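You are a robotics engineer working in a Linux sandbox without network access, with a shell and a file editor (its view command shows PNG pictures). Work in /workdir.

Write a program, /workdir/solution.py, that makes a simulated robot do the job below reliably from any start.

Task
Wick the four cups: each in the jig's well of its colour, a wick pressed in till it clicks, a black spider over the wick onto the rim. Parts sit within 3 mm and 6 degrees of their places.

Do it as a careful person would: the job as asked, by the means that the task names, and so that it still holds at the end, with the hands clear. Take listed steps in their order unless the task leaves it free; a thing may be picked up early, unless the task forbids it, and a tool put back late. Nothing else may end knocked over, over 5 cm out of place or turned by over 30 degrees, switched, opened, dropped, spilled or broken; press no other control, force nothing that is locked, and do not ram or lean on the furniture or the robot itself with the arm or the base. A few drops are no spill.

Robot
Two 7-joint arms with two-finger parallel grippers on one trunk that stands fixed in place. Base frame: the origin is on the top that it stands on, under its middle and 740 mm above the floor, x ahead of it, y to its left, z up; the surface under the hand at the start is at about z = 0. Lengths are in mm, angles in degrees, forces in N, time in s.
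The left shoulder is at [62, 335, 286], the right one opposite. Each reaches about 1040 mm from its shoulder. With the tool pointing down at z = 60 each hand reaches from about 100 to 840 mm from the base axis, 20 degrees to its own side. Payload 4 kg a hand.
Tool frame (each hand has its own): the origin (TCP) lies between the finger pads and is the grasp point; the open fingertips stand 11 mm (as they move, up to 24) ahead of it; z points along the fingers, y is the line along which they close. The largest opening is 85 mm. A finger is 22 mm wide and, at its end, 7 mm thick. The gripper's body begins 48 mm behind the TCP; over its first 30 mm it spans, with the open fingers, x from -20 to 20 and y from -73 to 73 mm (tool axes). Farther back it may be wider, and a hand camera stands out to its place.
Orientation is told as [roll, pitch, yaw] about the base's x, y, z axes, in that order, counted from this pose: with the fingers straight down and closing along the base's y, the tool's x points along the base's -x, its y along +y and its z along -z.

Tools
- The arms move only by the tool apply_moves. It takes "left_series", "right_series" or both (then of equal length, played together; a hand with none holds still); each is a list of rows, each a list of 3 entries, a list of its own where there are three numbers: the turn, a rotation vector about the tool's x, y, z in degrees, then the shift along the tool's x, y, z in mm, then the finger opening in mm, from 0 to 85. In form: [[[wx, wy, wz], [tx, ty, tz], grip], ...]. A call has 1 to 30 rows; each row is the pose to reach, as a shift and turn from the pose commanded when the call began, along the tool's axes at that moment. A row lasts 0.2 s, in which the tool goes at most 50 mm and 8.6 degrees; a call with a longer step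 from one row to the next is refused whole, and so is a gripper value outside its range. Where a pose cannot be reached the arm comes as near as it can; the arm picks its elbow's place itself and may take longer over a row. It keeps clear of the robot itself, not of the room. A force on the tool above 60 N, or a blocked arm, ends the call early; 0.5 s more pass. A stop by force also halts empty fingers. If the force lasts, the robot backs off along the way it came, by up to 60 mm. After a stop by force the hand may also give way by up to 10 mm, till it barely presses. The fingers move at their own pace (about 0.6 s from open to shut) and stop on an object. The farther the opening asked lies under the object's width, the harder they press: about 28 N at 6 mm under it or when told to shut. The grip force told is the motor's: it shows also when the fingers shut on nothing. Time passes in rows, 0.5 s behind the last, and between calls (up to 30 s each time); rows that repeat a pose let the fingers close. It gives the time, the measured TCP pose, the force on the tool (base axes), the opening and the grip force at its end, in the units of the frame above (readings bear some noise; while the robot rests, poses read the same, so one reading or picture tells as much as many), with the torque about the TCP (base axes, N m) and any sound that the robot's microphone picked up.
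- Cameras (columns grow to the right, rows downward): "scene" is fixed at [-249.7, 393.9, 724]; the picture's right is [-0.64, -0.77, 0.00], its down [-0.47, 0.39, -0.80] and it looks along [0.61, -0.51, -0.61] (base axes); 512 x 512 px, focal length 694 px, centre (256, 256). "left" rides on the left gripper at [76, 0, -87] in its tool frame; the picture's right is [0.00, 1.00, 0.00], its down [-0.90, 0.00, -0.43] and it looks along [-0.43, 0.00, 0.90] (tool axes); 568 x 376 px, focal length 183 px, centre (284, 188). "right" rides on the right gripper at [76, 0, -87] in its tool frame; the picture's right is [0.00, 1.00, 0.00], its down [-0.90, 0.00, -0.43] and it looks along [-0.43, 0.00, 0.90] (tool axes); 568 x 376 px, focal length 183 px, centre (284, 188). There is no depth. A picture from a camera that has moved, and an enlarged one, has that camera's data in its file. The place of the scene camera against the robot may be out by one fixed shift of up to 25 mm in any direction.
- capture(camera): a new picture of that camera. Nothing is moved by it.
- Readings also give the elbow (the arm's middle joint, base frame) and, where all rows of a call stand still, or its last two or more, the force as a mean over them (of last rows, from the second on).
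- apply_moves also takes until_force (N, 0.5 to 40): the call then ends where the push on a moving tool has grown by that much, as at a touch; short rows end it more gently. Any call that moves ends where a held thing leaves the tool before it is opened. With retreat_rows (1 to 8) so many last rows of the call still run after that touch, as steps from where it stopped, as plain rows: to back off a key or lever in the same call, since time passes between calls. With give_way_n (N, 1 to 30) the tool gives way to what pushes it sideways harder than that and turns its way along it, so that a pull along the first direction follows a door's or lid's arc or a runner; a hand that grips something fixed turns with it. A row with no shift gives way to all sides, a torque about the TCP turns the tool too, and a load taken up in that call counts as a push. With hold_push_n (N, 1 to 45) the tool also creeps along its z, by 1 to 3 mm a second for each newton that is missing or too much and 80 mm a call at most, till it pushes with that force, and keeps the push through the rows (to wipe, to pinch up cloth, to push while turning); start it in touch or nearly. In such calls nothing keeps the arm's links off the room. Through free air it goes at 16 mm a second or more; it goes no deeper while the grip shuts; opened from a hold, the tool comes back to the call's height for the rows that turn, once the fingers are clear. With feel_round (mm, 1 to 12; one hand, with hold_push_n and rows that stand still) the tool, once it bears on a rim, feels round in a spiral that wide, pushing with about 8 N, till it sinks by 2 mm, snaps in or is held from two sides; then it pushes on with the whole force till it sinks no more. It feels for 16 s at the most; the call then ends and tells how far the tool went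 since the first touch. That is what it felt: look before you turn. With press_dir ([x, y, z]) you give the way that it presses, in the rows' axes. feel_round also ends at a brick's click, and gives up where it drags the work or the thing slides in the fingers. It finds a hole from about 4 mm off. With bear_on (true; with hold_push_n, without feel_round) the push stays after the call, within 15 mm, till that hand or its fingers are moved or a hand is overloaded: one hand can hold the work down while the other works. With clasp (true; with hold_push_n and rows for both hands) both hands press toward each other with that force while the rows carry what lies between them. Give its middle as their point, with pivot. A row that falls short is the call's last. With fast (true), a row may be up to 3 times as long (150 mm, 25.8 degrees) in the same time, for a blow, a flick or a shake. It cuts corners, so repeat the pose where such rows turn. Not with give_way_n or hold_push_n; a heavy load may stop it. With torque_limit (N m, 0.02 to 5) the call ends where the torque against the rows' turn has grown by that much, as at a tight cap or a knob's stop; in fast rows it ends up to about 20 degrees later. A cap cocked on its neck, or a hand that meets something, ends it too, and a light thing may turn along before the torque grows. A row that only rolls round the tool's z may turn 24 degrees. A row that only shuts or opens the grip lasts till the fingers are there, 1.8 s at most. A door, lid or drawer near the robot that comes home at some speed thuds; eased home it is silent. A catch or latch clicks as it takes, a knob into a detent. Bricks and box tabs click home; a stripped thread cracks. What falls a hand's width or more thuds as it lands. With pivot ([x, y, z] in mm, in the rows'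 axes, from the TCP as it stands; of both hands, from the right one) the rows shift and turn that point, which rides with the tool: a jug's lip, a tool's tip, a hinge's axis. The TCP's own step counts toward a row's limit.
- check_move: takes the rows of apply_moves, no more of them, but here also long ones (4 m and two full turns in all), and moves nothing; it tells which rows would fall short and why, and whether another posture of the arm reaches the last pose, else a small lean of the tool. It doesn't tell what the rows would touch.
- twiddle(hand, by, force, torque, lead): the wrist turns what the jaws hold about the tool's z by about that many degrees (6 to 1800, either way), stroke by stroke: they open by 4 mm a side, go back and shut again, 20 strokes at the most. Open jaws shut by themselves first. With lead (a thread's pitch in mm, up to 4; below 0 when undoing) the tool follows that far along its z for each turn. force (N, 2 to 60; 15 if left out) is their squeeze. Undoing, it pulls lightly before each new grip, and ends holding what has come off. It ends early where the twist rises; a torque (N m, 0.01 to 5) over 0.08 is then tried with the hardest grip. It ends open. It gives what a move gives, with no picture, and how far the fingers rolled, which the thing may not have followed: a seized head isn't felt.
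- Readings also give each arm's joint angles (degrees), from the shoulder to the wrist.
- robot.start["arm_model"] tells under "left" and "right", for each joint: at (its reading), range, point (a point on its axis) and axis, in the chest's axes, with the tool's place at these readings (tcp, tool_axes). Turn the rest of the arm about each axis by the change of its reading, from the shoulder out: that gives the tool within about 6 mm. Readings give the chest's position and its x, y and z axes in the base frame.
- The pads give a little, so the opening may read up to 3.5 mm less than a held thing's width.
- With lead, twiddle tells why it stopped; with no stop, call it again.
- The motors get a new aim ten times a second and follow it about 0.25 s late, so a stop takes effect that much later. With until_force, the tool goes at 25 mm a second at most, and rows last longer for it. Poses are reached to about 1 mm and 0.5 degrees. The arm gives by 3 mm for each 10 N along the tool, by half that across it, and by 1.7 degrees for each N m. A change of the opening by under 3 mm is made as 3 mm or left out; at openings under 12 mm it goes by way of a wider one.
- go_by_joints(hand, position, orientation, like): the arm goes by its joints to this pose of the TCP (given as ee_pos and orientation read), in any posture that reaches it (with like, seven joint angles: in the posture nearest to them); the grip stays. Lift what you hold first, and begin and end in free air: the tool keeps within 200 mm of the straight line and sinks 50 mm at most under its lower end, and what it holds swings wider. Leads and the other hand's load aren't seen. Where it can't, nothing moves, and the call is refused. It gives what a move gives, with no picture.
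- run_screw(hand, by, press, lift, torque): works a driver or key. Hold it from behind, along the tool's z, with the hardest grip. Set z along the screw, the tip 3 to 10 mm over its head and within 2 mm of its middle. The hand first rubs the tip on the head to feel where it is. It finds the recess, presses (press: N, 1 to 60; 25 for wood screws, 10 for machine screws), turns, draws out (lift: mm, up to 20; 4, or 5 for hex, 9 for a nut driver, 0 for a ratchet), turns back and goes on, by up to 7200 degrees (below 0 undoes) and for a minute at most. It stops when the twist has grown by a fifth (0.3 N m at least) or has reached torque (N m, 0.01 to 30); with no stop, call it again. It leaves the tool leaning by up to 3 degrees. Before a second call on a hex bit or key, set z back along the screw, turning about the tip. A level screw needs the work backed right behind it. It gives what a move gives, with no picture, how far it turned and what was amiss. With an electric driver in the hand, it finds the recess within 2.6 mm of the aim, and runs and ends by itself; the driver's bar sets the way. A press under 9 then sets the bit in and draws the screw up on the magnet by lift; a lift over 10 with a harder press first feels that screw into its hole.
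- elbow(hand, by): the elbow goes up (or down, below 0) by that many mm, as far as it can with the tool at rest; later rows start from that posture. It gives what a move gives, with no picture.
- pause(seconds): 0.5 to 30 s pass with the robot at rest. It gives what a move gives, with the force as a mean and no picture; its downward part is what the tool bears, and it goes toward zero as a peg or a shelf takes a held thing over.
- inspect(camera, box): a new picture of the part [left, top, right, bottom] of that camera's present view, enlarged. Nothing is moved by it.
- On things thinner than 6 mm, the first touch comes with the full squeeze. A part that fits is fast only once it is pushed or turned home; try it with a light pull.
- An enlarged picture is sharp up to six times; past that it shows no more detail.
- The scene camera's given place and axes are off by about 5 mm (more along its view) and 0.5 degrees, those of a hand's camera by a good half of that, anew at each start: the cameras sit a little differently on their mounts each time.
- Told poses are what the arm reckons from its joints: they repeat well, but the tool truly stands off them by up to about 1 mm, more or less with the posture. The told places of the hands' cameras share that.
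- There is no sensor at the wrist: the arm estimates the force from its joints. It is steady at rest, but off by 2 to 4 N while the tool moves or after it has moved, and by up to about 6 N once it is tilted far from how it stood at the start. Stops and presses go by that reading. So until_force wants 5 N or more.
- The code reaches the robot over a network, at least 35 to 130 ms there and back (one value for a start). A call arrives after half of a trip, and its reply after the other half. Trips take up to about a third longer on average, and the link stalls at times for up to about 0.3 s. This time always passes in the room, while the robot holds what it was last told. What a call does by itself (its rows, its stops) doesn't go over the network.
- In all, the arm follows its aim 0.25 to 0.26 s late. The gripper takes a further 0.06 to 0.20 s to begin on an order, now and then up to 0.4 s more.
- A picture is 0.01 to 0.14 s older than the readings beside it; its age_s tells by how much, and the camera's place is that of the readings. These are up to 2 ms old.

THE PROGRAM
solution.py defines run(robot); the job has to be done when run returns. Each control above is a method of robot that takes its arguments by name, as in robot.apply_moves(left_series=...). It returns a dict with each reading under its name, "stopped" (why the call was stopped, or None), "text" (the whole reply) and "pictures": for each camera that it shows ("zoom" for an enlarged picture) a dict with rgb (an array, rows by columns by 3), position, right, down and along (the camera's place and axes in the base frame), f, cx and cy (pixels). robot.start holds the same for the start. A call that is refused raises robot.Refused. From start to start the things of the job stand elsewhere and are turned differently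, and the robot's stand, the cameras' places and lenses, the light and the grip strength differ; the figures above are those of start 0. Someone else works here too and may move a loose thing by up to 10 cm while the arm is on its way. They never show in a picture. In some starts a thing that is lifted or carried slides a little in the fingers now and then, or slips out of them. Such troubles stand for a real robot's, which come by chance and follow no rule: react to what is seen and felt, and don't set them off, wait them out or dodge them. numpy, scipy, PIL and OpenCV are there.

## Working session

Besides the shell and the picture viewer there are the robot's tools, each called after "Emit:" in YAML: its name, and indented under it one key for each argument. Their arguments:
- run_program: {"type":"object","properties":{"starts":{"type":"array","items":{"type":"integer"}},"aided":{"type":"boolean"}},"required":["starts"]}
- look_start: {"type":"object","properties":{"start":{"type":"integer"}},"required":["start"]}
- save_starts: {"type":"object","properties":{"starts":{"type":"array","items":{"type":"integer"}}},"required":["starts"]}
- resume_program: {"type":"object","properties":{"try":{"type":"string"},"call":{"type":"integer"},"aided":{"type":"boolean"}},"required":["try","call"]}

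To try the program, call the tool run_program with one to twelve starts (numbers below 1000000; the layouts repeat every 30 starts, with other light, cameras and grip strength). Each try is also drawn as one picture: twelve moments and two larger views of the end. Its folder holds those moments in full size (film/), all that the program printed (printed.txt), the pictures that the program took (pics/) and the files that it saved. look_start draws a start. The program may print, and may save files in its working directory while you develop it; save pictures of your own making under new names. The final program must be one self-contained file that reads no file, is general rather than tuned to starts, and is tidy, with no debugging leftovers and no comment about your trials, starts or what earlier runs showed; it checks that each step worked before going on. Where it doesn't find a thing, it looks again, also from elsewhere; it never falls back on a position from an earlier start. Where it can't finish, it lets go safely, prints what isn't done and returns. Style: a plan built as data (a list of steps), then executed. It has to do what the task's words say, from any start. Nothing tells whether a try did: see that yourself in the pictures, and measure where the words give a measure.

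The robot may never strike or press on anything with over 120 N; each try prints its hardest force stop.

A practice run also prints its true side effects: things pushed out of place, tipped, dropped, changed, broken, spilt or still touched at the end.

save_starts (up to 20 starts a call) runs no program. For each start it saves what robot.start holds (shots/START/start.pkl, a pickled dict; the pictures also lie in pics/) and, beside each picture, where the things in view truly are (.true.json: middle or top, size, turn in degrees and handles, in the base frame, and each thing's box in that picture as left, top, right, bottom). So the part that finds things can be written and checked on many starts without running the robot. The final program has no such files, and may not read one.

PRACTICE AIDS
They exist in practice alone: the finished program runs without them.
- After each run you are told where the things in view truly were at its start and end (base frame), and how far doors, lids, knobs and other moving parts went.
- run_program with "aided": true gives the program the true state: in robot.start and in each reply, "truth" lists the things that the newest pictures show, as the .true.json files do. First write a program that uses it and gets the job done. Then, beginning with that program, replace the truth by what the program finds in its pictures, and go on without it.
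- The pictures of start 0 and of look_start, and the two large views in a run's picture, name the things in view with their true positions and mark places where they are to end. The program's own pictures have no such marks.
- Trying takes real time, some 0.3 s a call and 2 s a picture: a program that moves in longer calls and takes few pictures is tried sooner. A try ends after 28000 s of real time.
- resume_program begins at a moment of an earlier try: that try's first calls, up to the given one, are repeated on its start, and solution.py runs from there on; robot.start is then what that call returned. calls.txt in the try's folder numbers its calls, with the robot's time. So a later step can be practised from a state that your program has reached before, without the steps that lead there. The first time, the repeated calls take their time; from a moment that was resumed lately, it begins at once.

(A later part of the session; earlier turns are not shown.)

Emit:
run_program:
  starts: [0,1,3,5,6,8,9,10,12,14,15,17]

```text
start 0: the program ran to its end; ended at 2000 s after 1591 calls; force stops 0; side effects: none; picture: runs/049_start0/film.png
truly, at the start (base frame, mm): wicking jig middle [280.0, -82.0, 16.0], turned -141.0 degrees; candle cup middle [306.0, 191.0, 38.0], turned -77.0 degrees; wick spider middle [294.0, -336.0, 20.0], turned -90.0 degrees; candle cup middle [372.0, 296.0, 38.0], turned -77.0 degrees; wick spider middle [294.0, -418.0, 20.0], turned -90.0 degrees; candle cup middle [286.0, 277.0, 38.0], turned -77.0 degrees; wick spider middle [386.0, -336.0, 20.0], turned -90.0 degrees; candle cup middle [392.0, 211.0, 38.0], turned -77.0 degrees; wick spider middle [394.0, -413.0, 20.0], turned -132.0 degrees; stiff wick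 middle [268.0, -267.0, 54.0], turned -90.0 degrees; stiff wick middle [316.0, -267.0, 54.0], turned -90.0 degrees; stiff wick middle [364.0, -267.0, 54.0], turned -90.0 degrees; stiff wick middle [412.0, -267.0, 54.0], turned -90.0 degrees; wicking leaflet middle [586.0, -54.0, 133.0], turned -84.0 degrees; wick board middle [340.0, -352.0, 4.0], turned -90.0 degrees; cup board middle [339.0, 244.0, 4.0], turned -77.0 degrees
truly, at the end (base frame, mm): wicking jig middle [280.0, -82.0, 16.0], turned -141.0 degrees; candle cup middle [375.0, -15.0, 44.0], turned -57.0 degrees; wick spider middle [317.0, -58.0, 79.0], turned -21.0 degrees; candle cup middle [314.0, -63.0, 44.0], turned -126.0 degrees; wick spider middle [198.0, -156.0, 79.0], turned -20.0 degrees; candle cup middle [255.0, -114.0, 44.0], turned -156.0 degrees; wick spider middle [378.0, -9.0, 79.0], turned -21.0 degrees; candle cup middle [195.0, -162.0, 44.0], turned -135.0 degrees; wick spider middle [257.0, -109.0, 79.0], turned -21.0 degrees; stiff wick middle [195.0, -162.0, 65.0], turned -56.0 degrees; stiff wick middle [314.0, -63.0, 65.0], turned -74.0 degrees; stiff wick middle [375.0, -15.0, 65.0], turned -106.0 degrees; stiff wick middle [255.0, -114.0, 65.0], turned -54.0 degrees; wick board middle [340.0, -352.0, 4.0], turned -90.0 degrees; cup board middle [339.0, 244.0, 4.0], turned -77.0 degrees
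With the cup for the purple well: the left hand: test drop.
With the cup for the orange well: the cup is no longer where it was.
With the cup for the orange well: the cup is no longer where it was.
With the cup for the orange well: the cup is no longer where it was.
With the cup for the orange well: the cup is no longer where it was.
With the cup for the orange well: the cup is no longer where it was.
With the cup for the orange well: the cup is no longer where it was.
With the wick for the pink well: the right hand: test drop.
With the wick for the teal well: the right hand: test drop.
With the spider for the teal well: the right hand: test drop.

start 1: the program ran to its end; ended at 1258 s after 1003 calls; force stops 0; side effects: none; picture: runs/049_start1/film.png
truly, at the start (base frame, mm): wicking jig middle [275.0, -47.0, 16.0], turned -90.0 degrees; candle cup middle [294.0, 184.0, 38.0], turned -85.0 degrees; wick spider middle [294.0, -336.0, 20.0], turned -90.0 degrees; candle cup middle [374.0, 279.0, 38.0], turned -85.0 degrees; wick spider middle [294.0, -418.0, 20.0], turned -90.0 degrees; candle cup middle [286.0, 272.0, 38.0], turned -85.0 degrees; wick spider middle [398.0, -327.0, 20.0], turned 77.0 degrees; candle cup middle [382.0, 192.0, 38.0], turned -85.0 degrees; wick spider middle [386.0, -418.0, 20.0], turned -90.0 degrees; stiff wick middle [268.0, -267.0, 54.0], turned -90.0 degrees; stiff wick middle [316.0, -267.0, 54.0], turned -90.0 degrees; stiff wick middle [364.0, -267.0, 54.0], turned -90.0 degrees; stiff wick middle [412.0, -267.0, 54.0], turned -90.0 degrees; wicking leaflet middle [587.0, -53.0, 133.0], turned -96.0 degrees; wick board middle [340.0, -352.0, 4.0], turned -90.0 degrees; cup board middle [334.0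, 232.0, 4.0], turned -85.0 degrees
truly, at the end (base frame, mm): wicking jig middle [275.0, -47.0, 16.0], turned -90.0 degrees; candle cup middle [283.0, 71.0, 44.0], turned -100.0 degrees; wick spider middle [280.0, 77.0, 79.0], turned 30.0 degrees; candle cup middle [284.0, -7.0, 44.0], turned -129.0 degrees; wick spider middle [280.0, -80.0, 79.0], turned 30.0 degrees; candle cup middle [282.0, -85.0, 44.0], turned -129.0 degrees; wick spider middle [281.0, -13.0, 79.0], turned 150.0 degrees; candle cup middle [283.0, -164.0, 44.0], turned -115.0 degrees; wick spider middle [289.0, -164.0, 79.0], turned -90.0 degrees; stiff wick middle [283.0, 71.0, 65.0], turned -50.0 degrees; stiff wick middle [284.0, -7.0, 65.0], turned -51.0 degrees; stiff wick middle [282.0, -85.0, 65.0], turned 88.0 degrees; stiff wick middle [283.0, -164.0, 65.0], turned -78.0 degrees; wick board middle [340.0, -352.0, 4.0], turned -90.0 degrees; cup board middle [334.0, 232.0, 4.0], turned -85.0 degrees
With the wick for the orange well: the right hand: test drop.
With the wick for the orange well: the wick does not sit in the fingers as it should.
With the wick for the purple well: the right hand: test drop.
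With the spider for the orange well: the right hand: test drop.

start 3: the program ran to its end; ended at 1213 s after 1149 calls; force stops 0; side effects: none; picture: runs/049_start3/film.png
truly, at the start (base frame, mm): wicking jig middle [240.0, 48.0, 16.0], turned 57.0 degrees; candle cup middle [281.0, 303.0, 38.0], turned -95.0 degrees; wick spider middle [312.0, -241.0, 20.0], turned -69.0 degrees; candle cup middle [376.0, 383.0, 38.0], turned -95.0 degrees; wick spider middle [294.0, -318.0, 20.0], turned -90.0 degrees; candle cup middle [288.0, 391.0, 38.0], turned -95.0 degrees; wick spider middle [386.0, -236.0, 20.0], turned -90.0 degrees; candle cup middle [368.0, 295.0, 38.0], turned -95.0 degrees; wick spider middle [386.0, -318.0, 20.0], turned -90.0 degrees; stiff wick middle [268.0, -167.0, 54.0], turned -90.0 degrees; stiff wick middle [316.0, -167.0, 54.0], turned -90.0 degrees; stiff wick middle [364.0, -167.0, 54.0], turned -90.0 degrees; stiff wick middle [412.0, -167.0, 54.0], turned -90.0 degrees; wicking leaflet middle [604.0, 80.0, 133.0], turned -88.0 degrees; wick board middle [340.0, -252.0, 4.0], turned -90.0 degrees; cup board middle [328.0, 343.0, 4.0], turned -95.0 degrees
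truly, at the end (base frame, mm): wicking jig middle [240.0, 48.0, 16.0], turned 57.0 degrees; candle cup middle [169.0, -46.0, 44.0], turned -143.0 degrees; wick spider middle [302.0, 155.0, 79.0], turned -63.0 degrees; candle cup middle [212.0, 20.0, 44.0], turned 172.0 degrees; wick spider middle [218.0, 23.0, 79.0], turned -63.0 degrees; candle cup middle [253.0, 85.0, 44.0], turned 172.0 degrees; wick spider middle [259.0, 88.0, 79.0], turned -63.0 degrees; candle cup middle [296.0, 151.0, 44.0], turned -97.0 degrees; wick spider middle [175.0, -43.0, 79.0], turned -63.0 degrees; stiff wick middle [253.0, 85.0, 65.0], turned -48.0 degrees; stiff wick middle [296.0, 151.0, 65.0], turned -55.0 degrees; stiff wick middle [212.0, 20.0, 65.0], turned -42.0 degrees; stiff wick middle [169.0, -46.0, 65.0], turned -39.0 degrees; cup board middle [328.0, 343.0, 4.0], turned -95.0 degrees; wick board middle [340.0, -252.0, 4.0], turned -90.0 degrees
With the wick for the purple well: the right hand: test drop.
With the wick for the orange well: the right hand: test drop.
With the wick for the orange well: the right hand: test drop.
With the wick for the pink well: the right hand: stopped in row 3 (right hand): the held thing left the tool; the commanded pose is now the measured one.
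With the spider for the orange well: the spider is no longer where it was.

start 5: the program ran to its end; ended at 939 s after 777 calls; force stops 0; side effects: none; picture: runs/049_start5/film.png
truly, at the start (base frame, mm): wicking jig middle [237.0, -36.0, 16.0], turned 33.0 degrees; candle cup middle [306.0, 195.0, 38.0], turned -87.0 degrees; wick spider middle [299.0, -338.0, 20.0], turned -85.0 degrees; candle cup middle [390.0, 287.0, 38.0], turned -87.0 degrees; wick spider middle [306.0, -420.0, 20.0], turned -85.0 degrees; candle cup middle [302.0, 283.0, 38.0], turned -87.0 degrees; wick spider middle [391.0, -331.0, 20.0], turned -85.0 degrees; candle cup middle [394.0, 199.0, 38.0], turned -87.0 degrees; wick spider middle [397.0, -413.0, 20.0], turned -85.0 degrees; stiff wick middle [268.0, -272.0, 54.0], turned -85.0 degrees; stiff wick middle [316.0, -268.0, 54.0], turned -85.0 degrees; stiff wick middle [363.0, -264.0, 54.0], turned -85.0 degrees; stiff wick middle [411.0, -260.0, 54.0], turned -85.0 degrees; wicking leaflet middle [578.0, -20.0, 133.0], turned -91.0 degrees; wick board middle [346.0, -351.0, 4.0], turned -85.0 degrees; cup board middle [348.0, 241.0, 4.0], turned -87.0 degrees
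truly, at the end (base frame, mm): wicking jig middle [237.0, -36.0, 16.0], turned 33.0 degrees; candle cup middle [134.0, -92.0, 44.0], turned -144.0 degrees; wick spider middle [263.0, -2.0, 79.0], turned 29.0 degrees; candle cup middle [200.0, -50.0, 44.0], turned -175.0 degrees; wick spider middle [131.0, -87.0, 79.0], turned 33.0 degrees; candle cup middle [266.0, -7.0, 44.0], turned -174.0 degrees; wick spider middle [338.0, 36.0, 79.0], turned -88.0 degrees; candle cup middle [331.0, 36.0, 44.0], turned -115.0 degrees; wick spider middle [197.0, -46.0, 79.0], turned 33.0 degrees; stiff wick middle [266.0, -7.0, 65.0], turned -53.0 degrees; stiff wick middle [134.0, -92.0, 65.0], turned -35.0 degrees; stiff wick middle [331.0, 36.0, 65.0], turned -63.0 degrees; stiff wick middle [200.0, -50.0, 65.0], turned -51.0 degrees; wick board middle [346.0, -351.0, 4.0], turned -85.0 degrees; cup board middle [348.0, 241.0, 4.0], turned -87.0 degrees
With the spider for the purple well: the right hand: test drop.
With the spider for the purple well: the right hand: test drop.

start 6: the program ran to its end; ended at 4243 s after 2920 calls; force stops 0; side effects: none; picture: runs/049_start6/film.png
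truly, at the start (base frame, mm): wicking jig middle [225.0, -47.0, 16.0], turned -90.0 degrees; candle cup middle [231.0, 211.0, 38.0], turned -96.0 degrees; wick spider middle [236.0, -320.0, 20.0], turned -73.0 degrees; candle cup middle [328.0, 289.0, 38.0], turned -96.0 degrees; wick spider middle [249.0, -414.0, 20.0], turned -90.0 degrees; candle cup middle [241.0, 299.0, 38.0], turned -96.0 degrees; wick spider middle [341.0, -333.0, 20.0], turned -90.0 degrees; candle cup middle [319.0, 202.0, 38.0], turned -96.0 degrees; wick spider middle [341.0, -415.0, 20.0], turned -90.0 degrees; stiff wick middle [224.0, -263.0, 54.0], turned -90.0 degrees; stiff wick middle [272.0, -263.0, 54.0], turned -90.0 degrees; stiff wick middle [320.0, -264.0, 54.0], turned -90.0 degrees; stiff wick middle [368.0, -264.0, 54.0], turned -90.0 degrees; wicking leaflet middle [537.0, 27.0, 133.0], turned -95.0 degrees; wick board middle [295.0, -348.0, 4.0], turned -90.0 degrees; cup board middle [280.0, 250.0, 4.0], turned -96.0 degrees
truly, at the end (base frame, mm): wicking jig middle [225.0, -47.0, 16.0], turned -90.0 degrees; candle cup middle [234.0, 70.0, 44.0], turned -126.0 degrees; wick spider middle [231.0, 76.0, 79.0], turned 29.0 degrees; candle cup middle [233.0, -7.0, 44.0], turned -141.0 degrees; wick spider middle [240.0, -85.0, 79.0], turned -90.0 degrees; candle cup middle [233.0, -85.0, 44.0], turned -156.0 degrees; wick spider middle [231.0, -2.0, 79.0], turned 30.0 degrees; candle cup middle [234.0, -164.0, 44.0], turned -158.0 degrees; wick spider middle [341.0, -415.0, 20.0], turned -90.0 degrees; stiff wick middle [294.0, -264.0, 10.0], turned -150.0 degrees; stiff wick middle [234.0, 70.0, 65.0], turned -130.0 degrees; stiff wick middle [233.0, -7.0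, 65.0], turned -52.0 degrees; stiff wick middle [233.0, -85.0, 65.0], turned -55.0 degrees; wick board middle [295.0, -348.0, 4.0], turned -90.0 degrees; cup board middle [280.0, 250.0, 4.0], turned -96.0 degrees
With the cup for the purple well: the left hand: test drop.
With the wick for the pink well: the right hand: test drop.
With the wick for the pink well: the wick does not sit in the fingers as it should.
With the wick for the pink well: the left hand: test drop.
With the wick for the pink well: the left hand: test drop.
With the wick for the teal well: the wick is no longer where it was.
With the wick for the orange well: the right hand: test drop.
With the wick for the purple well: no hand can get at the wick.
With the wick for the purple well: no hand can get at the wick.
With the wick for the purple well: no hand can get at the wick.
With the wick for the purple well: no hand can get at the wick.
With the wick for the purple well: no hand can get at the wick.
With the wick for the purple well: no hand can get at the wick.
With the wick for the purple well: no hand can get at the wick.
With the wick for the purple well: no hand can get at the wick.
With the wick for the purple well: no hand can get at the wick.
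With the wick for the purple well: no hand can get at the wick.
With the wick for the purple well: no hand can get at the wick.
With the wick for the purple well: no hand can get at the wick.
With the wick for the purple well: no hand can get at the wick.
With the wick for the purple well: no hand can get at the wick.
With the wick for the purple well: no hand can get at the wick.
With the wick for the purple well: no hand can get at the wick.
With the wick for the purple well: no hand can get at the wick.
With the wick for the purple well: no hand can get at the wick.
Not done: the wick for the purple well.
Not done: the spider for the purple well.

start 8: the program ran to its end; ended at 6073 s after 4368 calls; force stops 0; side effects: none; picture: runs/049_start8/film.png
truly, at the start (base frame, mm): wicking jig middle [275.0, 3.0, 16.0], turned -90.0 degrees; candle cup middle [292.0, 256.0, 38.0], turned -85.0 degrees; wick spider middle [294.0, -286.0, 20.0], turned -90.0 degrees; candle cup middle [373.0, 351.0, 38.0], turned -85.0 degrees; wick spider middle [313.0, -366.0, 20.0], turned -96.0 degrees; candle cup middle [286.0, 344.0, 38.0], turned -85.0 degrees; wick spider middle [386.0, -286.0, 20.0], turned -90.0 degrees; candle cup middle [380.0, 263.0, 38.0], turned -85.0 degrees; wick spider middle [386.0, -368.0, 20.0], turned -90.0 degrees; stiff wick middle [268.0, -217.0, 54.0], turned -90.0 degrees; stiff wick middle [316.0, -217.0, 54.0], turned -90.0 degrees; stiff wick middle [364.0, -217.0, 54.0], turned -90.0 degrees; stiff wick middle [412.0, -217.0, 54.0], turned -90.0 degrees; wicking leaflet middle [602.0, -7.0, 133.0], turned -85.0 degrees; wick board middle [340.0, -302.0, 4.0], turned -90.0 degrees; cup board middle [333.0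, 304.0, 4.0], turned -85.0 degrees
truly, at the end (base frame, mm): wicking jig middle [275.0, 3.0, 16.0], turned -90.0 degrees; candle cup middle [284.0, 120.0, 44.0], turned -115.0 degrees; wick spider middle [290.0, 120.0, 79.0], turned -90.0 degrees; candle cup middle [282.0, 43.0, 44.0], turned -145.0 degrees; wick spider middle [289.0, 43.0, 79.0], turned -90.0 degrees; candle cup middle [283.0, -35.0, 44.0], turned -145.0 degrees; wick spider middle [375.0, -20.0, 12.0], turned 71.0 degrees; candle cup middle [284.0, -114.0, 44.0], turned -131.0 degrees; wick spider middle [290.0, -35.0, 79.0], turned -90.0 degrees; stiff wick middle [284.0, 120.0, 65.0], turned -56.0 degrees; stiff wick middle [282.0, 43.0, 65.0], turned -55.0 degrees; stiff wick middle [283.0, -35.0, 65.0], turned -52.0 degrees; stiff wick middle [284.0, -114.0, 65.0], turned -59.0 degrees; cup board middle [333.0, 304.0, 4.0], turned -85.0 degrees; wick board middle [340.0, -302.0, 4.0], turned -90.0 degrees
With the wick for the purple well: the right hand: test drop.
With the wick for the purple well: the right hand: test drop.
With the spider for the pink well: the spider is no longer where it was.
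With the spider for the teal well: the right hand: test drop.
With the spider for the teal well: the right hand: test drop.
With the spider for the teal well: the spider is no longer where it was.
With the spider for the teal well: the spider is no longer where it was.
With the spider for the teal well: the spider is no longer where it was.
With the spider for the teal well: the spider is no longer where it was.
With the spider for the orange well: the spider is no longer where it was.
With the spider for the orange well: the spider is no longer where it was.
With the spider for the orange well: the spider is no longer where it was.
With the spider for the orange well: the spider is no longer where it was.
With the spider for the orange well: the spider is no longer where it was.
With the spider for the orange well: the spider is no longer where it was.
With the spider for the purple well: the spider is no longer where it was.
With the spider for the purple well: the spider is no longer where it was.
With the spider for the purple well: the spider is no longer where it was.
With the spider for the purple well: the spider is no longer where it was.
With the spider for the purple well: the spider is no longer where it was.
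With the spider for the purple well: the spider is no longer where it was.
With the spider for the teal well: the fingers closed on 8 mm, not on the spider.
With the spider for the purple well: the spider is no longer where it was.
With the spider for the purple well: the spider is no longer where it was.
With the spider for the purple well: the spider is no longer where it was.
With the spider for the purple well: the spider is no longer where it was.
With the spider for the purple well: the spider is no longer where it was.
With the spider for the purple well: the spider is no longer where it was.
With the spider for the purple well: the fingers closed on 8 mm, not on the spider.
With the spider for the purple well: the spider is no longer where it was.
With the spider for the purple well: the fingers closed on 8 mm, not on the spider.
While looking about: the right hand: it found no way there; nothing moved.
Cannot find the spider for the purple well.
Not done: the spider for the purple well.

start 9: the program ran to its end; ended at 890 s after 791 calls; force stops 0; side effects: none; picture: runs/049_start9/film.png
truly, at the start (base frame, mm): wicking jig middle [290.0, -43.0, 16.0], turned -161.0 degrees; candle cup middle [300.0, 151.0, 38.0], turned -93.0 degrees; wick spider middle [305.0, -381.0, 20.0], turned -89.0 degrees; candle cup middle [392.0, 235.0, 38.0], turned -93.0 degrees; wick spider middle [294.0, -468.0, 20.0], turned -90.0 degrees; candle cup middle [304.0, 239.0, 38.0], turned -93.0 degrees; wick spider middle [392.0, -380.0, 20.0], turned 115.0 degrees; candle cup middle [388.0, 147.0, 38.0], turned -93.0 degrees; wick spider middle [365.0, -471.0, 20.0], turned 85.0 degrees; stiff wick middle [268.0, -317.0, 54.0], turned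 -90.0 degrees; stiff wick middle [316.0, -317.0, 54.0], turned -90.0 degrees; stiff wick middle [364.0, -317.0, 54.0], turned -90.0 degrees; stiff wick middle [412.0, -317.0, 54.0], turned -90.0 degrees; wicking leaflet middle [591.0, -43.0, 133.0], turned -95.0 degrees; wick board middle [340.0, -402.0, 4.0], turned -90.0 degrees; cup board middle [346.0, 193.0, 4.0], turned -93.0 degrees
truly, at the end (base frame, mm): wicking jig middle [290.0, -43.0, 16.0], turned -161.0 degrees; candle cup middle [403.0, -13.0, 44.0], turned -89.0 degrees; wick spider middle [332.0, -34.0, 79.0], turned -41.0 degrees; candle cup middle [329.0, -38.0, 44.0], turned -105.0 degrees; wick spider middle [186.0, -84.0, 79.0], turned -41.0 degrees; candle cup middle [255.0, -63.0, 44.0], turned -104.0 degrees; wick spider middle [404.0, -18.0, 79.0], turned -161.0 degrees; candle cup middle [183.0, -88.0, 44.0], turned -134.0 degrees; wick spider middle [257.0, -68.0, 79.0], turned -162.0 degrees; stiff wick middle [183.0, -88.0, 65.0], turned -22.0 degrees; stiff wick middle [329.0, -38.0, 65.0], turned -45.0 degrees; stiff wick middle [255.0, -63.0, 65.0], turned -42.0 degrees; stiff wick middle [403.0, -13.0, 65.0], turned -35.0 degrees; wick board middle [340.0, -402.0, 4.0], turned -90.0 degrees; cup board middle [346.0, 193.0, 4.0], turned -93.0 degrees
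With the wick for the pink well: the right hand: test drop.
With the wick for the teal well: the right hand: test drop.
With the wick for the purple well: the right hand: test drop.

start 10: the program ran to its end; ended at 1208 s after 976 calls; force stops 0; side effects: none; picture: runs/049_start10/film.png
truly, at the start (base frame, mm): wicking jig middle [244.0, 48.0, 16.0], turned 172.0 degrees; candle cup middle [240.0, 250.0, 38.0], turned -95.0 degrees; wick spider middle [252.0, -284.0, 20.0], turned -92.0 degrees; candle cup middle [336.0, 330.0, 38.0], turned -95.0 degrees; wick spider middle [249.0, -366.0, 20.0], turned -92.0 degrees; candle cup middle [249.0, 338.0, 38.0], turned -95.0 degrees; wick spider middle [344.0, -288.0, 20.0], turned -92.0 degrees; candle cup middle [328.0, 242.0, 38.0], turned -95.0 degrees; wick spider middle [341.0, -369.0, 20.0], turned -92.0 degrees; stiff wick middle [229.0, -214.0, 54.0], turned -92.0 degrees; stiff wick middle [277.0, -216.0, 54.0], turned -92.0 degrees; stiff wick middle [325.0, -218.0, 54.0], turned -92.0 degrees; stiff wick middle [372.0, -220.0, 54.0], turned -92.0 degrees; wicking leaflet middle [543.0, 15.0, 133.0], turned -86.0 degrees; cup board middle [288.0, 290.0, 4.0], turned -95.0 degrees; wick board middle [297.0, -302.0, 4.0], turned -92.0 degrees
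truly, at the end (base frame, mm): wicking jig middle [244.0, 48.0, 16.0], turned 172.0 degrees; candle cup middle [359.0, 23.0, 44.0], turned -118.0 degrees; wick spider middle [134.0, 59.0, 79.0], turned -68.0 degrees; candle cup middle [282.0, 35.0, 44.0], turned -149.0 degrees; wick spider middle [288.0, 37.0, 79.0], turned -68.0 degrees; candle cup middle [204.0, 45.0, 44.0], turned -149.0 degrees; wick spider middle [210.0, 48.0, 79.0], turned -68.0 degrees; candle cup middle [128.0, 57.0, 44.0], turned -163.0 degrees; wick spider middle [364.0, 25.0, 79.0], turned -68.0 degrees; stiff wick middle [128.0, 57.0, 65.0], turned -62.0 degrees; stiff wick middle [204.0, 45.0, 65.0], turned -45.0 degrees; stiff wick middle [282.0, 35.0, 65.0], turned -62.0 degrees; stiff wick middle [359.0, 23.0, 65.0], turned -58.0 degrees; wick board middle [297.0, -302.0, 4.0], turned -92.0 degrees; cup board middle [288.0, 290.0, 4.0], turned -95.0 degrees
With the wick for the purple well: the right hand: test drop.
With the wick for the purple well: the right hand: test drop.
While looking about: the right hand: it found no way there; nothing moved.
With the wick for the purple well: the right hand: test drop.

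start 12: the program ran to its end; ended at 2037 s after 1538 calls; force stops 0; side effects: none; picture: runs/049_start12/film.png
truly, at the start (base frame, mm): wicking jig middle [225.0, -47.0, 16.0], turned -90.0 degrees; candle cup middle [227.0, 207.0, 38.0], turned -88.0 degrees; wick spider middle [246.0, -331.0, 20.0], turned -91.0 degrees; candle cup middle [312.0, 298.0, 38.0], turned -88.0 degrees; wick spider middle [244.0, -413.0, 20.0], turned -91.0 degrees; candle cup middle [224.0, 295.0, 38.0], turned -88.0 degrees; wick spider middle [343.0, -336.0, 20.0], turned -10.0 degrees; candle cup middle [315.0, 210.0, 38.0], turned -88.0 degrees; wick spider middle [336.0, -415.0, 20.0], turned -91.0 degrees; stiff wick middle [221.0, -261.0, 54.0], turned -91.0 degrees; stiff wick middle [269.0, -262.0, 54.0], turned -91.0 degrees; stiff wick middle [317.0, -264.0, 54.0], turned -91.0 degrees; stiff wick middle [365.0, -265.0, 54.0], turned -91.0 degrees; wicking leaflet middle [552.0, -7.0, 133.0], turned -90.0 degrees; wick board middle [291.0, -348.0, 4.0], turned -91.0 degrees
truly, at the end (base frame, mm): wicking jig middle [225.0, -47.0, 16.0], turned -90.0 degrees; candle cup middle [233.0, 71.0, 44.0], turned -103.0 degrees; wick spider middle [229.0, 76.0, 79.0], turned 30.0 degrees; candle cup middle [233.0, -8.0, 44.0], turned -134.0 degrees; wick spider middle [229.0, -80.0, 79.0], turned 30.0 degrees; candle cup middle [233.0, -85.0, 44.0], turned -149.0 degrees; wick spider middle [230.0, -3.0, 79.0], turned 29.0 degrees; candle cup middle [233.0, -163.0, 44.0], turned -133.0 degrees; wick spider middle [231.0, -158.0, 79.0], turned 29.0 degrees; stiff wick middle [233.0, 71.0, 65.0], turned -51.0 degrees; stiff wick middle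 [233.0, -163.0, 65.0], turned -99.0 degrees; stiff wick middle [233.0, -8.0, 65.0], turned -50.0 degrees; stiff wick middle [233.0, -85.0, 65.0], turned -49.0 degrees; wick board middle [291.0, -348.0, 4.0], turned -91.0 degrees; cup board middle [270.0, 254.0, 4.0], turned -88.0 degrees
With the wick for the teal well: the right hand: test drop.
With the wick for the purple well: no hand can get at the wick.
With the wick for the purple well: the right hand: stopped in row 19 (right hand): the held thing left the tool; the commanded pose is now the measured one.
With the wick for the purple well: the left hand: test drop.
With the wick for the purple well: the right hand: test drop.

start 14: the program ran to its end; ended at 1655 s after 1273 calls; force stops 0; side effects: none; picture: runs/049_start14/film.png
truly, at the start (base frame, mm): wicking jig middle [225.0, -47.0, 16.0], turned -90.0 degrees; candle cup middle [255.0, 198.0, 38.0], turned -87.0 degrees; wick spider middle [249.0, -335.0, 20.0], turned -94.0 degrees; candle cup middle [337.0, 291.0, 38.0], turned -87.0 degrees; wick spider middle [243.0, -417.0, 20.0], turned -94.0 degrees; candle cup middle [250.0, 286.0, 38.0], turned -87.0 degrees; wick spider middle [340.0, -341.0, 20.0], turned -94.0 degrees; candle cup middle [342.0, 203.0, 38.0], turned -87.0 degrees; wick spider middle [335.0, -423.0, 20.0], turned -94.0 degrees; stiff wick middle [227.0, -265.0, 54.0], turned -94.0 degrees; stiff wick middle [275.0, -268.0, 54.0], turned -94.0 degrees; stiff wick middle [323.0, -271.0, 54.0], turned -94.0 degrees; stiff wick middle [371.0, -274.0, 54.0], turned -94.0 degrees; wicking leaflet middle [549.0, 13.0, 133.0], turned -95.0 degrees; wick board middle [293.0, -354.0, 4.0],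 turned -94.0 degrees
truly, at the end (base frame, mm): wicking jig middle [225.0, -47.0, 16.0], turned -90.0 degrees; candle cup middle [233.0, 71.0, 44.0], turned -117.0 degrees; wick spider middle [229.0, 76.0, 79.0], turned 30.0 degrees; candle cup middle [233.0, -7.0, 44.0], turned -131.0 degrees; wick spider middle [230.0, -79.0, 79.0], turned 30.0 degrees; candle cup middle [233.0, -85.0, 44.0], turned -147.0 degrees; wick spider middle [239.0, -7.0, 79.0], turned -90.0 degrees; candle cup middle [233.0, -163.0, 44.0], turned -131.0 degrees; wick spider middle [239.0, -163.0, 79.0], turned -90.0 degrees; stiff wick middle [233.0, 71.0, 65.0], turned -51.0 degrees; stiff wick middle [233.0, -7.0, 65.0], turned 131.0 degrees; stiff wick middle [233.0, -85.0, 65.0], turned -49.0 degrees; stiff wick middle [233.0, -163.0, 65.0], turned -64.0 degrees; wick board middle [293.0, -354.0, 4.0], turned -94.0 degrees; cup board middle [296.0, 245.0, 4.0], turned -87.0 degrees
With the wick for the pink well: the right hand: test drop.
With the wick for the teal well: the right hand: test drop.
With the wick for the teal well: the wick does not sit in the fingers as it should.
With the wick for the teal well: the left hand: test drop.

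start 15: the program ran to its end; ended at 2488 s after 1733 calls; force stops 0; side effects: none; picture: runs/049_start15/film.png
truly, at the start (base frame, mm): wicking jig middle [225.0, 3.0, 16.0], turned -90.0 degrees; candle cup middle [249.0, 246.0, 38.0], turned -91.0 degrees; wick spider middle [263.0, -282.0, 20.0], turned 172.0 degrees; candle cup middle [338.0, 333.0, 38.0], turned -91.0 degrees; wick spider middle [244.0, -368.0, 20.0], turned -90.0 degrees; candle cup middle [250.0, 334.0, 38.0], turned -91.0 degrees; wick spider middle [336.0, -286.0, 20.0], turned -90.0 degrees; candle cup middle [337.0, 245.0, 38.0], turned -91.0 degrees; wick spider middle [358.0, -367.0, 20.0], turned -116.0 degrees; stiff wick middle [218.0, -217.0, 54.0], turned -90.0 degrees; stiff wick middle [266.0, -217.0, 54.0], turned -90.0 degrees; stiff wick middle [314.0, -217.0, 54.0], turned -90.0 degrees; stiff wick middle [362.0, -217.0, 54.0], turned -90.0 degrees; wicking leaflet middle [564.0, 26.0, 133.0], turned -92.0 degrees; wick board middle [290.0, -302.0, 4.0], turned -90.0 degrees; cup board middle [293.0, 289.0, 4.0], turned -91.0 degrees
truly, at the end (base frame, mm): wicking jig middle [225.0, 3.0, 16.0], turned -90.0 degrees; candle cup middle [233.0, 121.0, 44.0], turned -105.0 degrees; wick spider middle [239.0, 121.0, 79.0], turned -90.0 degrees; candle cup middle [234.0, 43.0, 44.0], turned -144.0 degrees; wick spider middle [230.0, -108.0, 79.0], turned 30.0 degrees; candle cup middle [233.0, -35.0, 44.0], turned -149.0 degrees; wick spider middle [239.0, -36.0, 79.0], turned -89.0 degrees; candle cup middle [233.0, -113.0, 44.0], turned -135.0 degrees; wick spider middle [240.0, 43.0, 79.0], turned -90.0 degrees; stiff wick middle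 [233.0, 121.0, 65.0], turned -42.0 degrees; stiff wick middle [233.0, -35.0, 65.0], turned -108.0 degrees; stiff wick middle [234.0, 43.0, 65.0], turned -45.0 degrees; stiff wick middle [233.0, -113.0, 65.0], turned -66.0 degrees; wick board middle [290.0, -302.0, 4.0], turned -90.0 degrees; cup board middle [293.0, 289.0, 4.0], turned -91.0 degrees
With the cup for the orange well: the left hand: test drop.
With the cup for the orange well: the left hand: test drop.
With the cup for the teal well: the left hand: test drop.
With the cup for the teal well: the cup is no longer where it was.
With the wick for the teal well: the right hand: test drop.
With the wick for the teal well: the fingers met something beside the wick.

start 17: the program ran to its end; ended at 979 s after 779 calls; force stops 0; side effects: none; picture: runs/049_start17/film.png
truly, at the start (base frame, mm): wicking jig middle [313.0, -59.0, 16.0], turned -171.0 degrees; candle cup middle [296.0, 191.0, 38.0], turned -91.0 degrees; wick spider middle [318.0, -339.0, 20.0], turned 104.0 degrees; candle cup middle [385.0, 278.0, 38.0], turned -91.0 degrees; wick spider middle [291.0, -421.0, 20.0], turned -97.0 degrees; candle cup middle [297.0, 279.0, 38.0], turned -91.0 degrees; wick spider middle [392.0, -351.0, 20.0], turned -97.0 degrees; candle cup middle [384.0, 190.0, 38.0], turned -91.0 degrees; wick spider middle [400.0, -439.0, 20.0], turned -99.0 degrees; stiff wick middle [284.0, -268.0, 54.0], turned -97.0 degrees; stiff wick middle [331.0, -274.0, 54.0], turned -97.0 degrees; stiff wick middle [379.0, -279.0, 54.0], turned -97.0 degrees; stiff wick middle [427.0, -285.0, 54.0], turned -97.0 degrees; wick board middle [345.0, -361.0, 4.0], turned -97.0 degrees; wicking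 leaflet middle [594.0, -68.0, 133.0], turned -89.0 degrees; cup board middle [341.0, 235.0, 4.0], turned -91.0 degrees
truly, at the end (base frame, mm): wicking jig middle [313.0, -59.0, 16.0], turned -171.0 degrees; candle cup middle [429.0, -49.0, 44.0], turned -112.0 degrees; wick spider middle [200.0, -90.0, 79.0], turned -172.0 degrees; candle cup middle [354.0, -61.0, 44.0], turned -112.0 degrees; wick spider middle [358.0, -57.0, 79.0], turned -51.0 degrees; candle cup middle [275.0, -73.0, 44.0], turned -112.0 degrees; wick spider middle [435.0, -44.0, 79.0], turned -52.0 degrees; candle cup middle [199.0, -84.0, 44.0], turned -126.0 degrees; wick spider middle [279.0, -69.0, 79.0], turned -51.0 degrees; stiff wick middle [199.0, -84.0, 65.0], turned -44.0 degrees; stiff wick middle [354.0, -61.0, 65.0], turned -73.0 degrees; stiff wick middle [429.0, -49.0, 65.0], turned -73.0 degrees; stiff wick middle [275.0, -73.0, 65.0], turned -58.0 degrees; wick board middle [345.0, -361.0, 4.0], turned -97.0 degrees; cup board middle [341.0, 234.0, 4.0], turned -91.0 degrees
With the spider for the teal well: the spider is no longer where it was.
With the spider for the teal well: the right hand: test drop.
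```

```bash
cd /workdir; ls; wc -l dev/src/*.py; ls runs | tail -30
```

```text
__pycache__
dev
pics
runs
shots
solution.py
start0
  136 dev/src/10_head.py
  283 dev/src/20_motion.py
  410 dev/src/30_vision.py
  281 dev/src/35_things.py
  118 dev/src/40_poses.py
  138 dev/src/45_table.py
  444 dev/src/50_job.py
 1810 total
043_start2
044_start27
045_start11
046_start16
046_start2
047_start2
048_start11
048_start13
048_start16
048_start18
048_start2
048_start22
048_start24
048_start25
048_start28
048_start29
048_start4
048_start7
049_start0
049_start1
049_start10
049_start12
049_start14
049_start15
049_start17
049_start3
049_start5
049_start6
049_start8
049_start9
```

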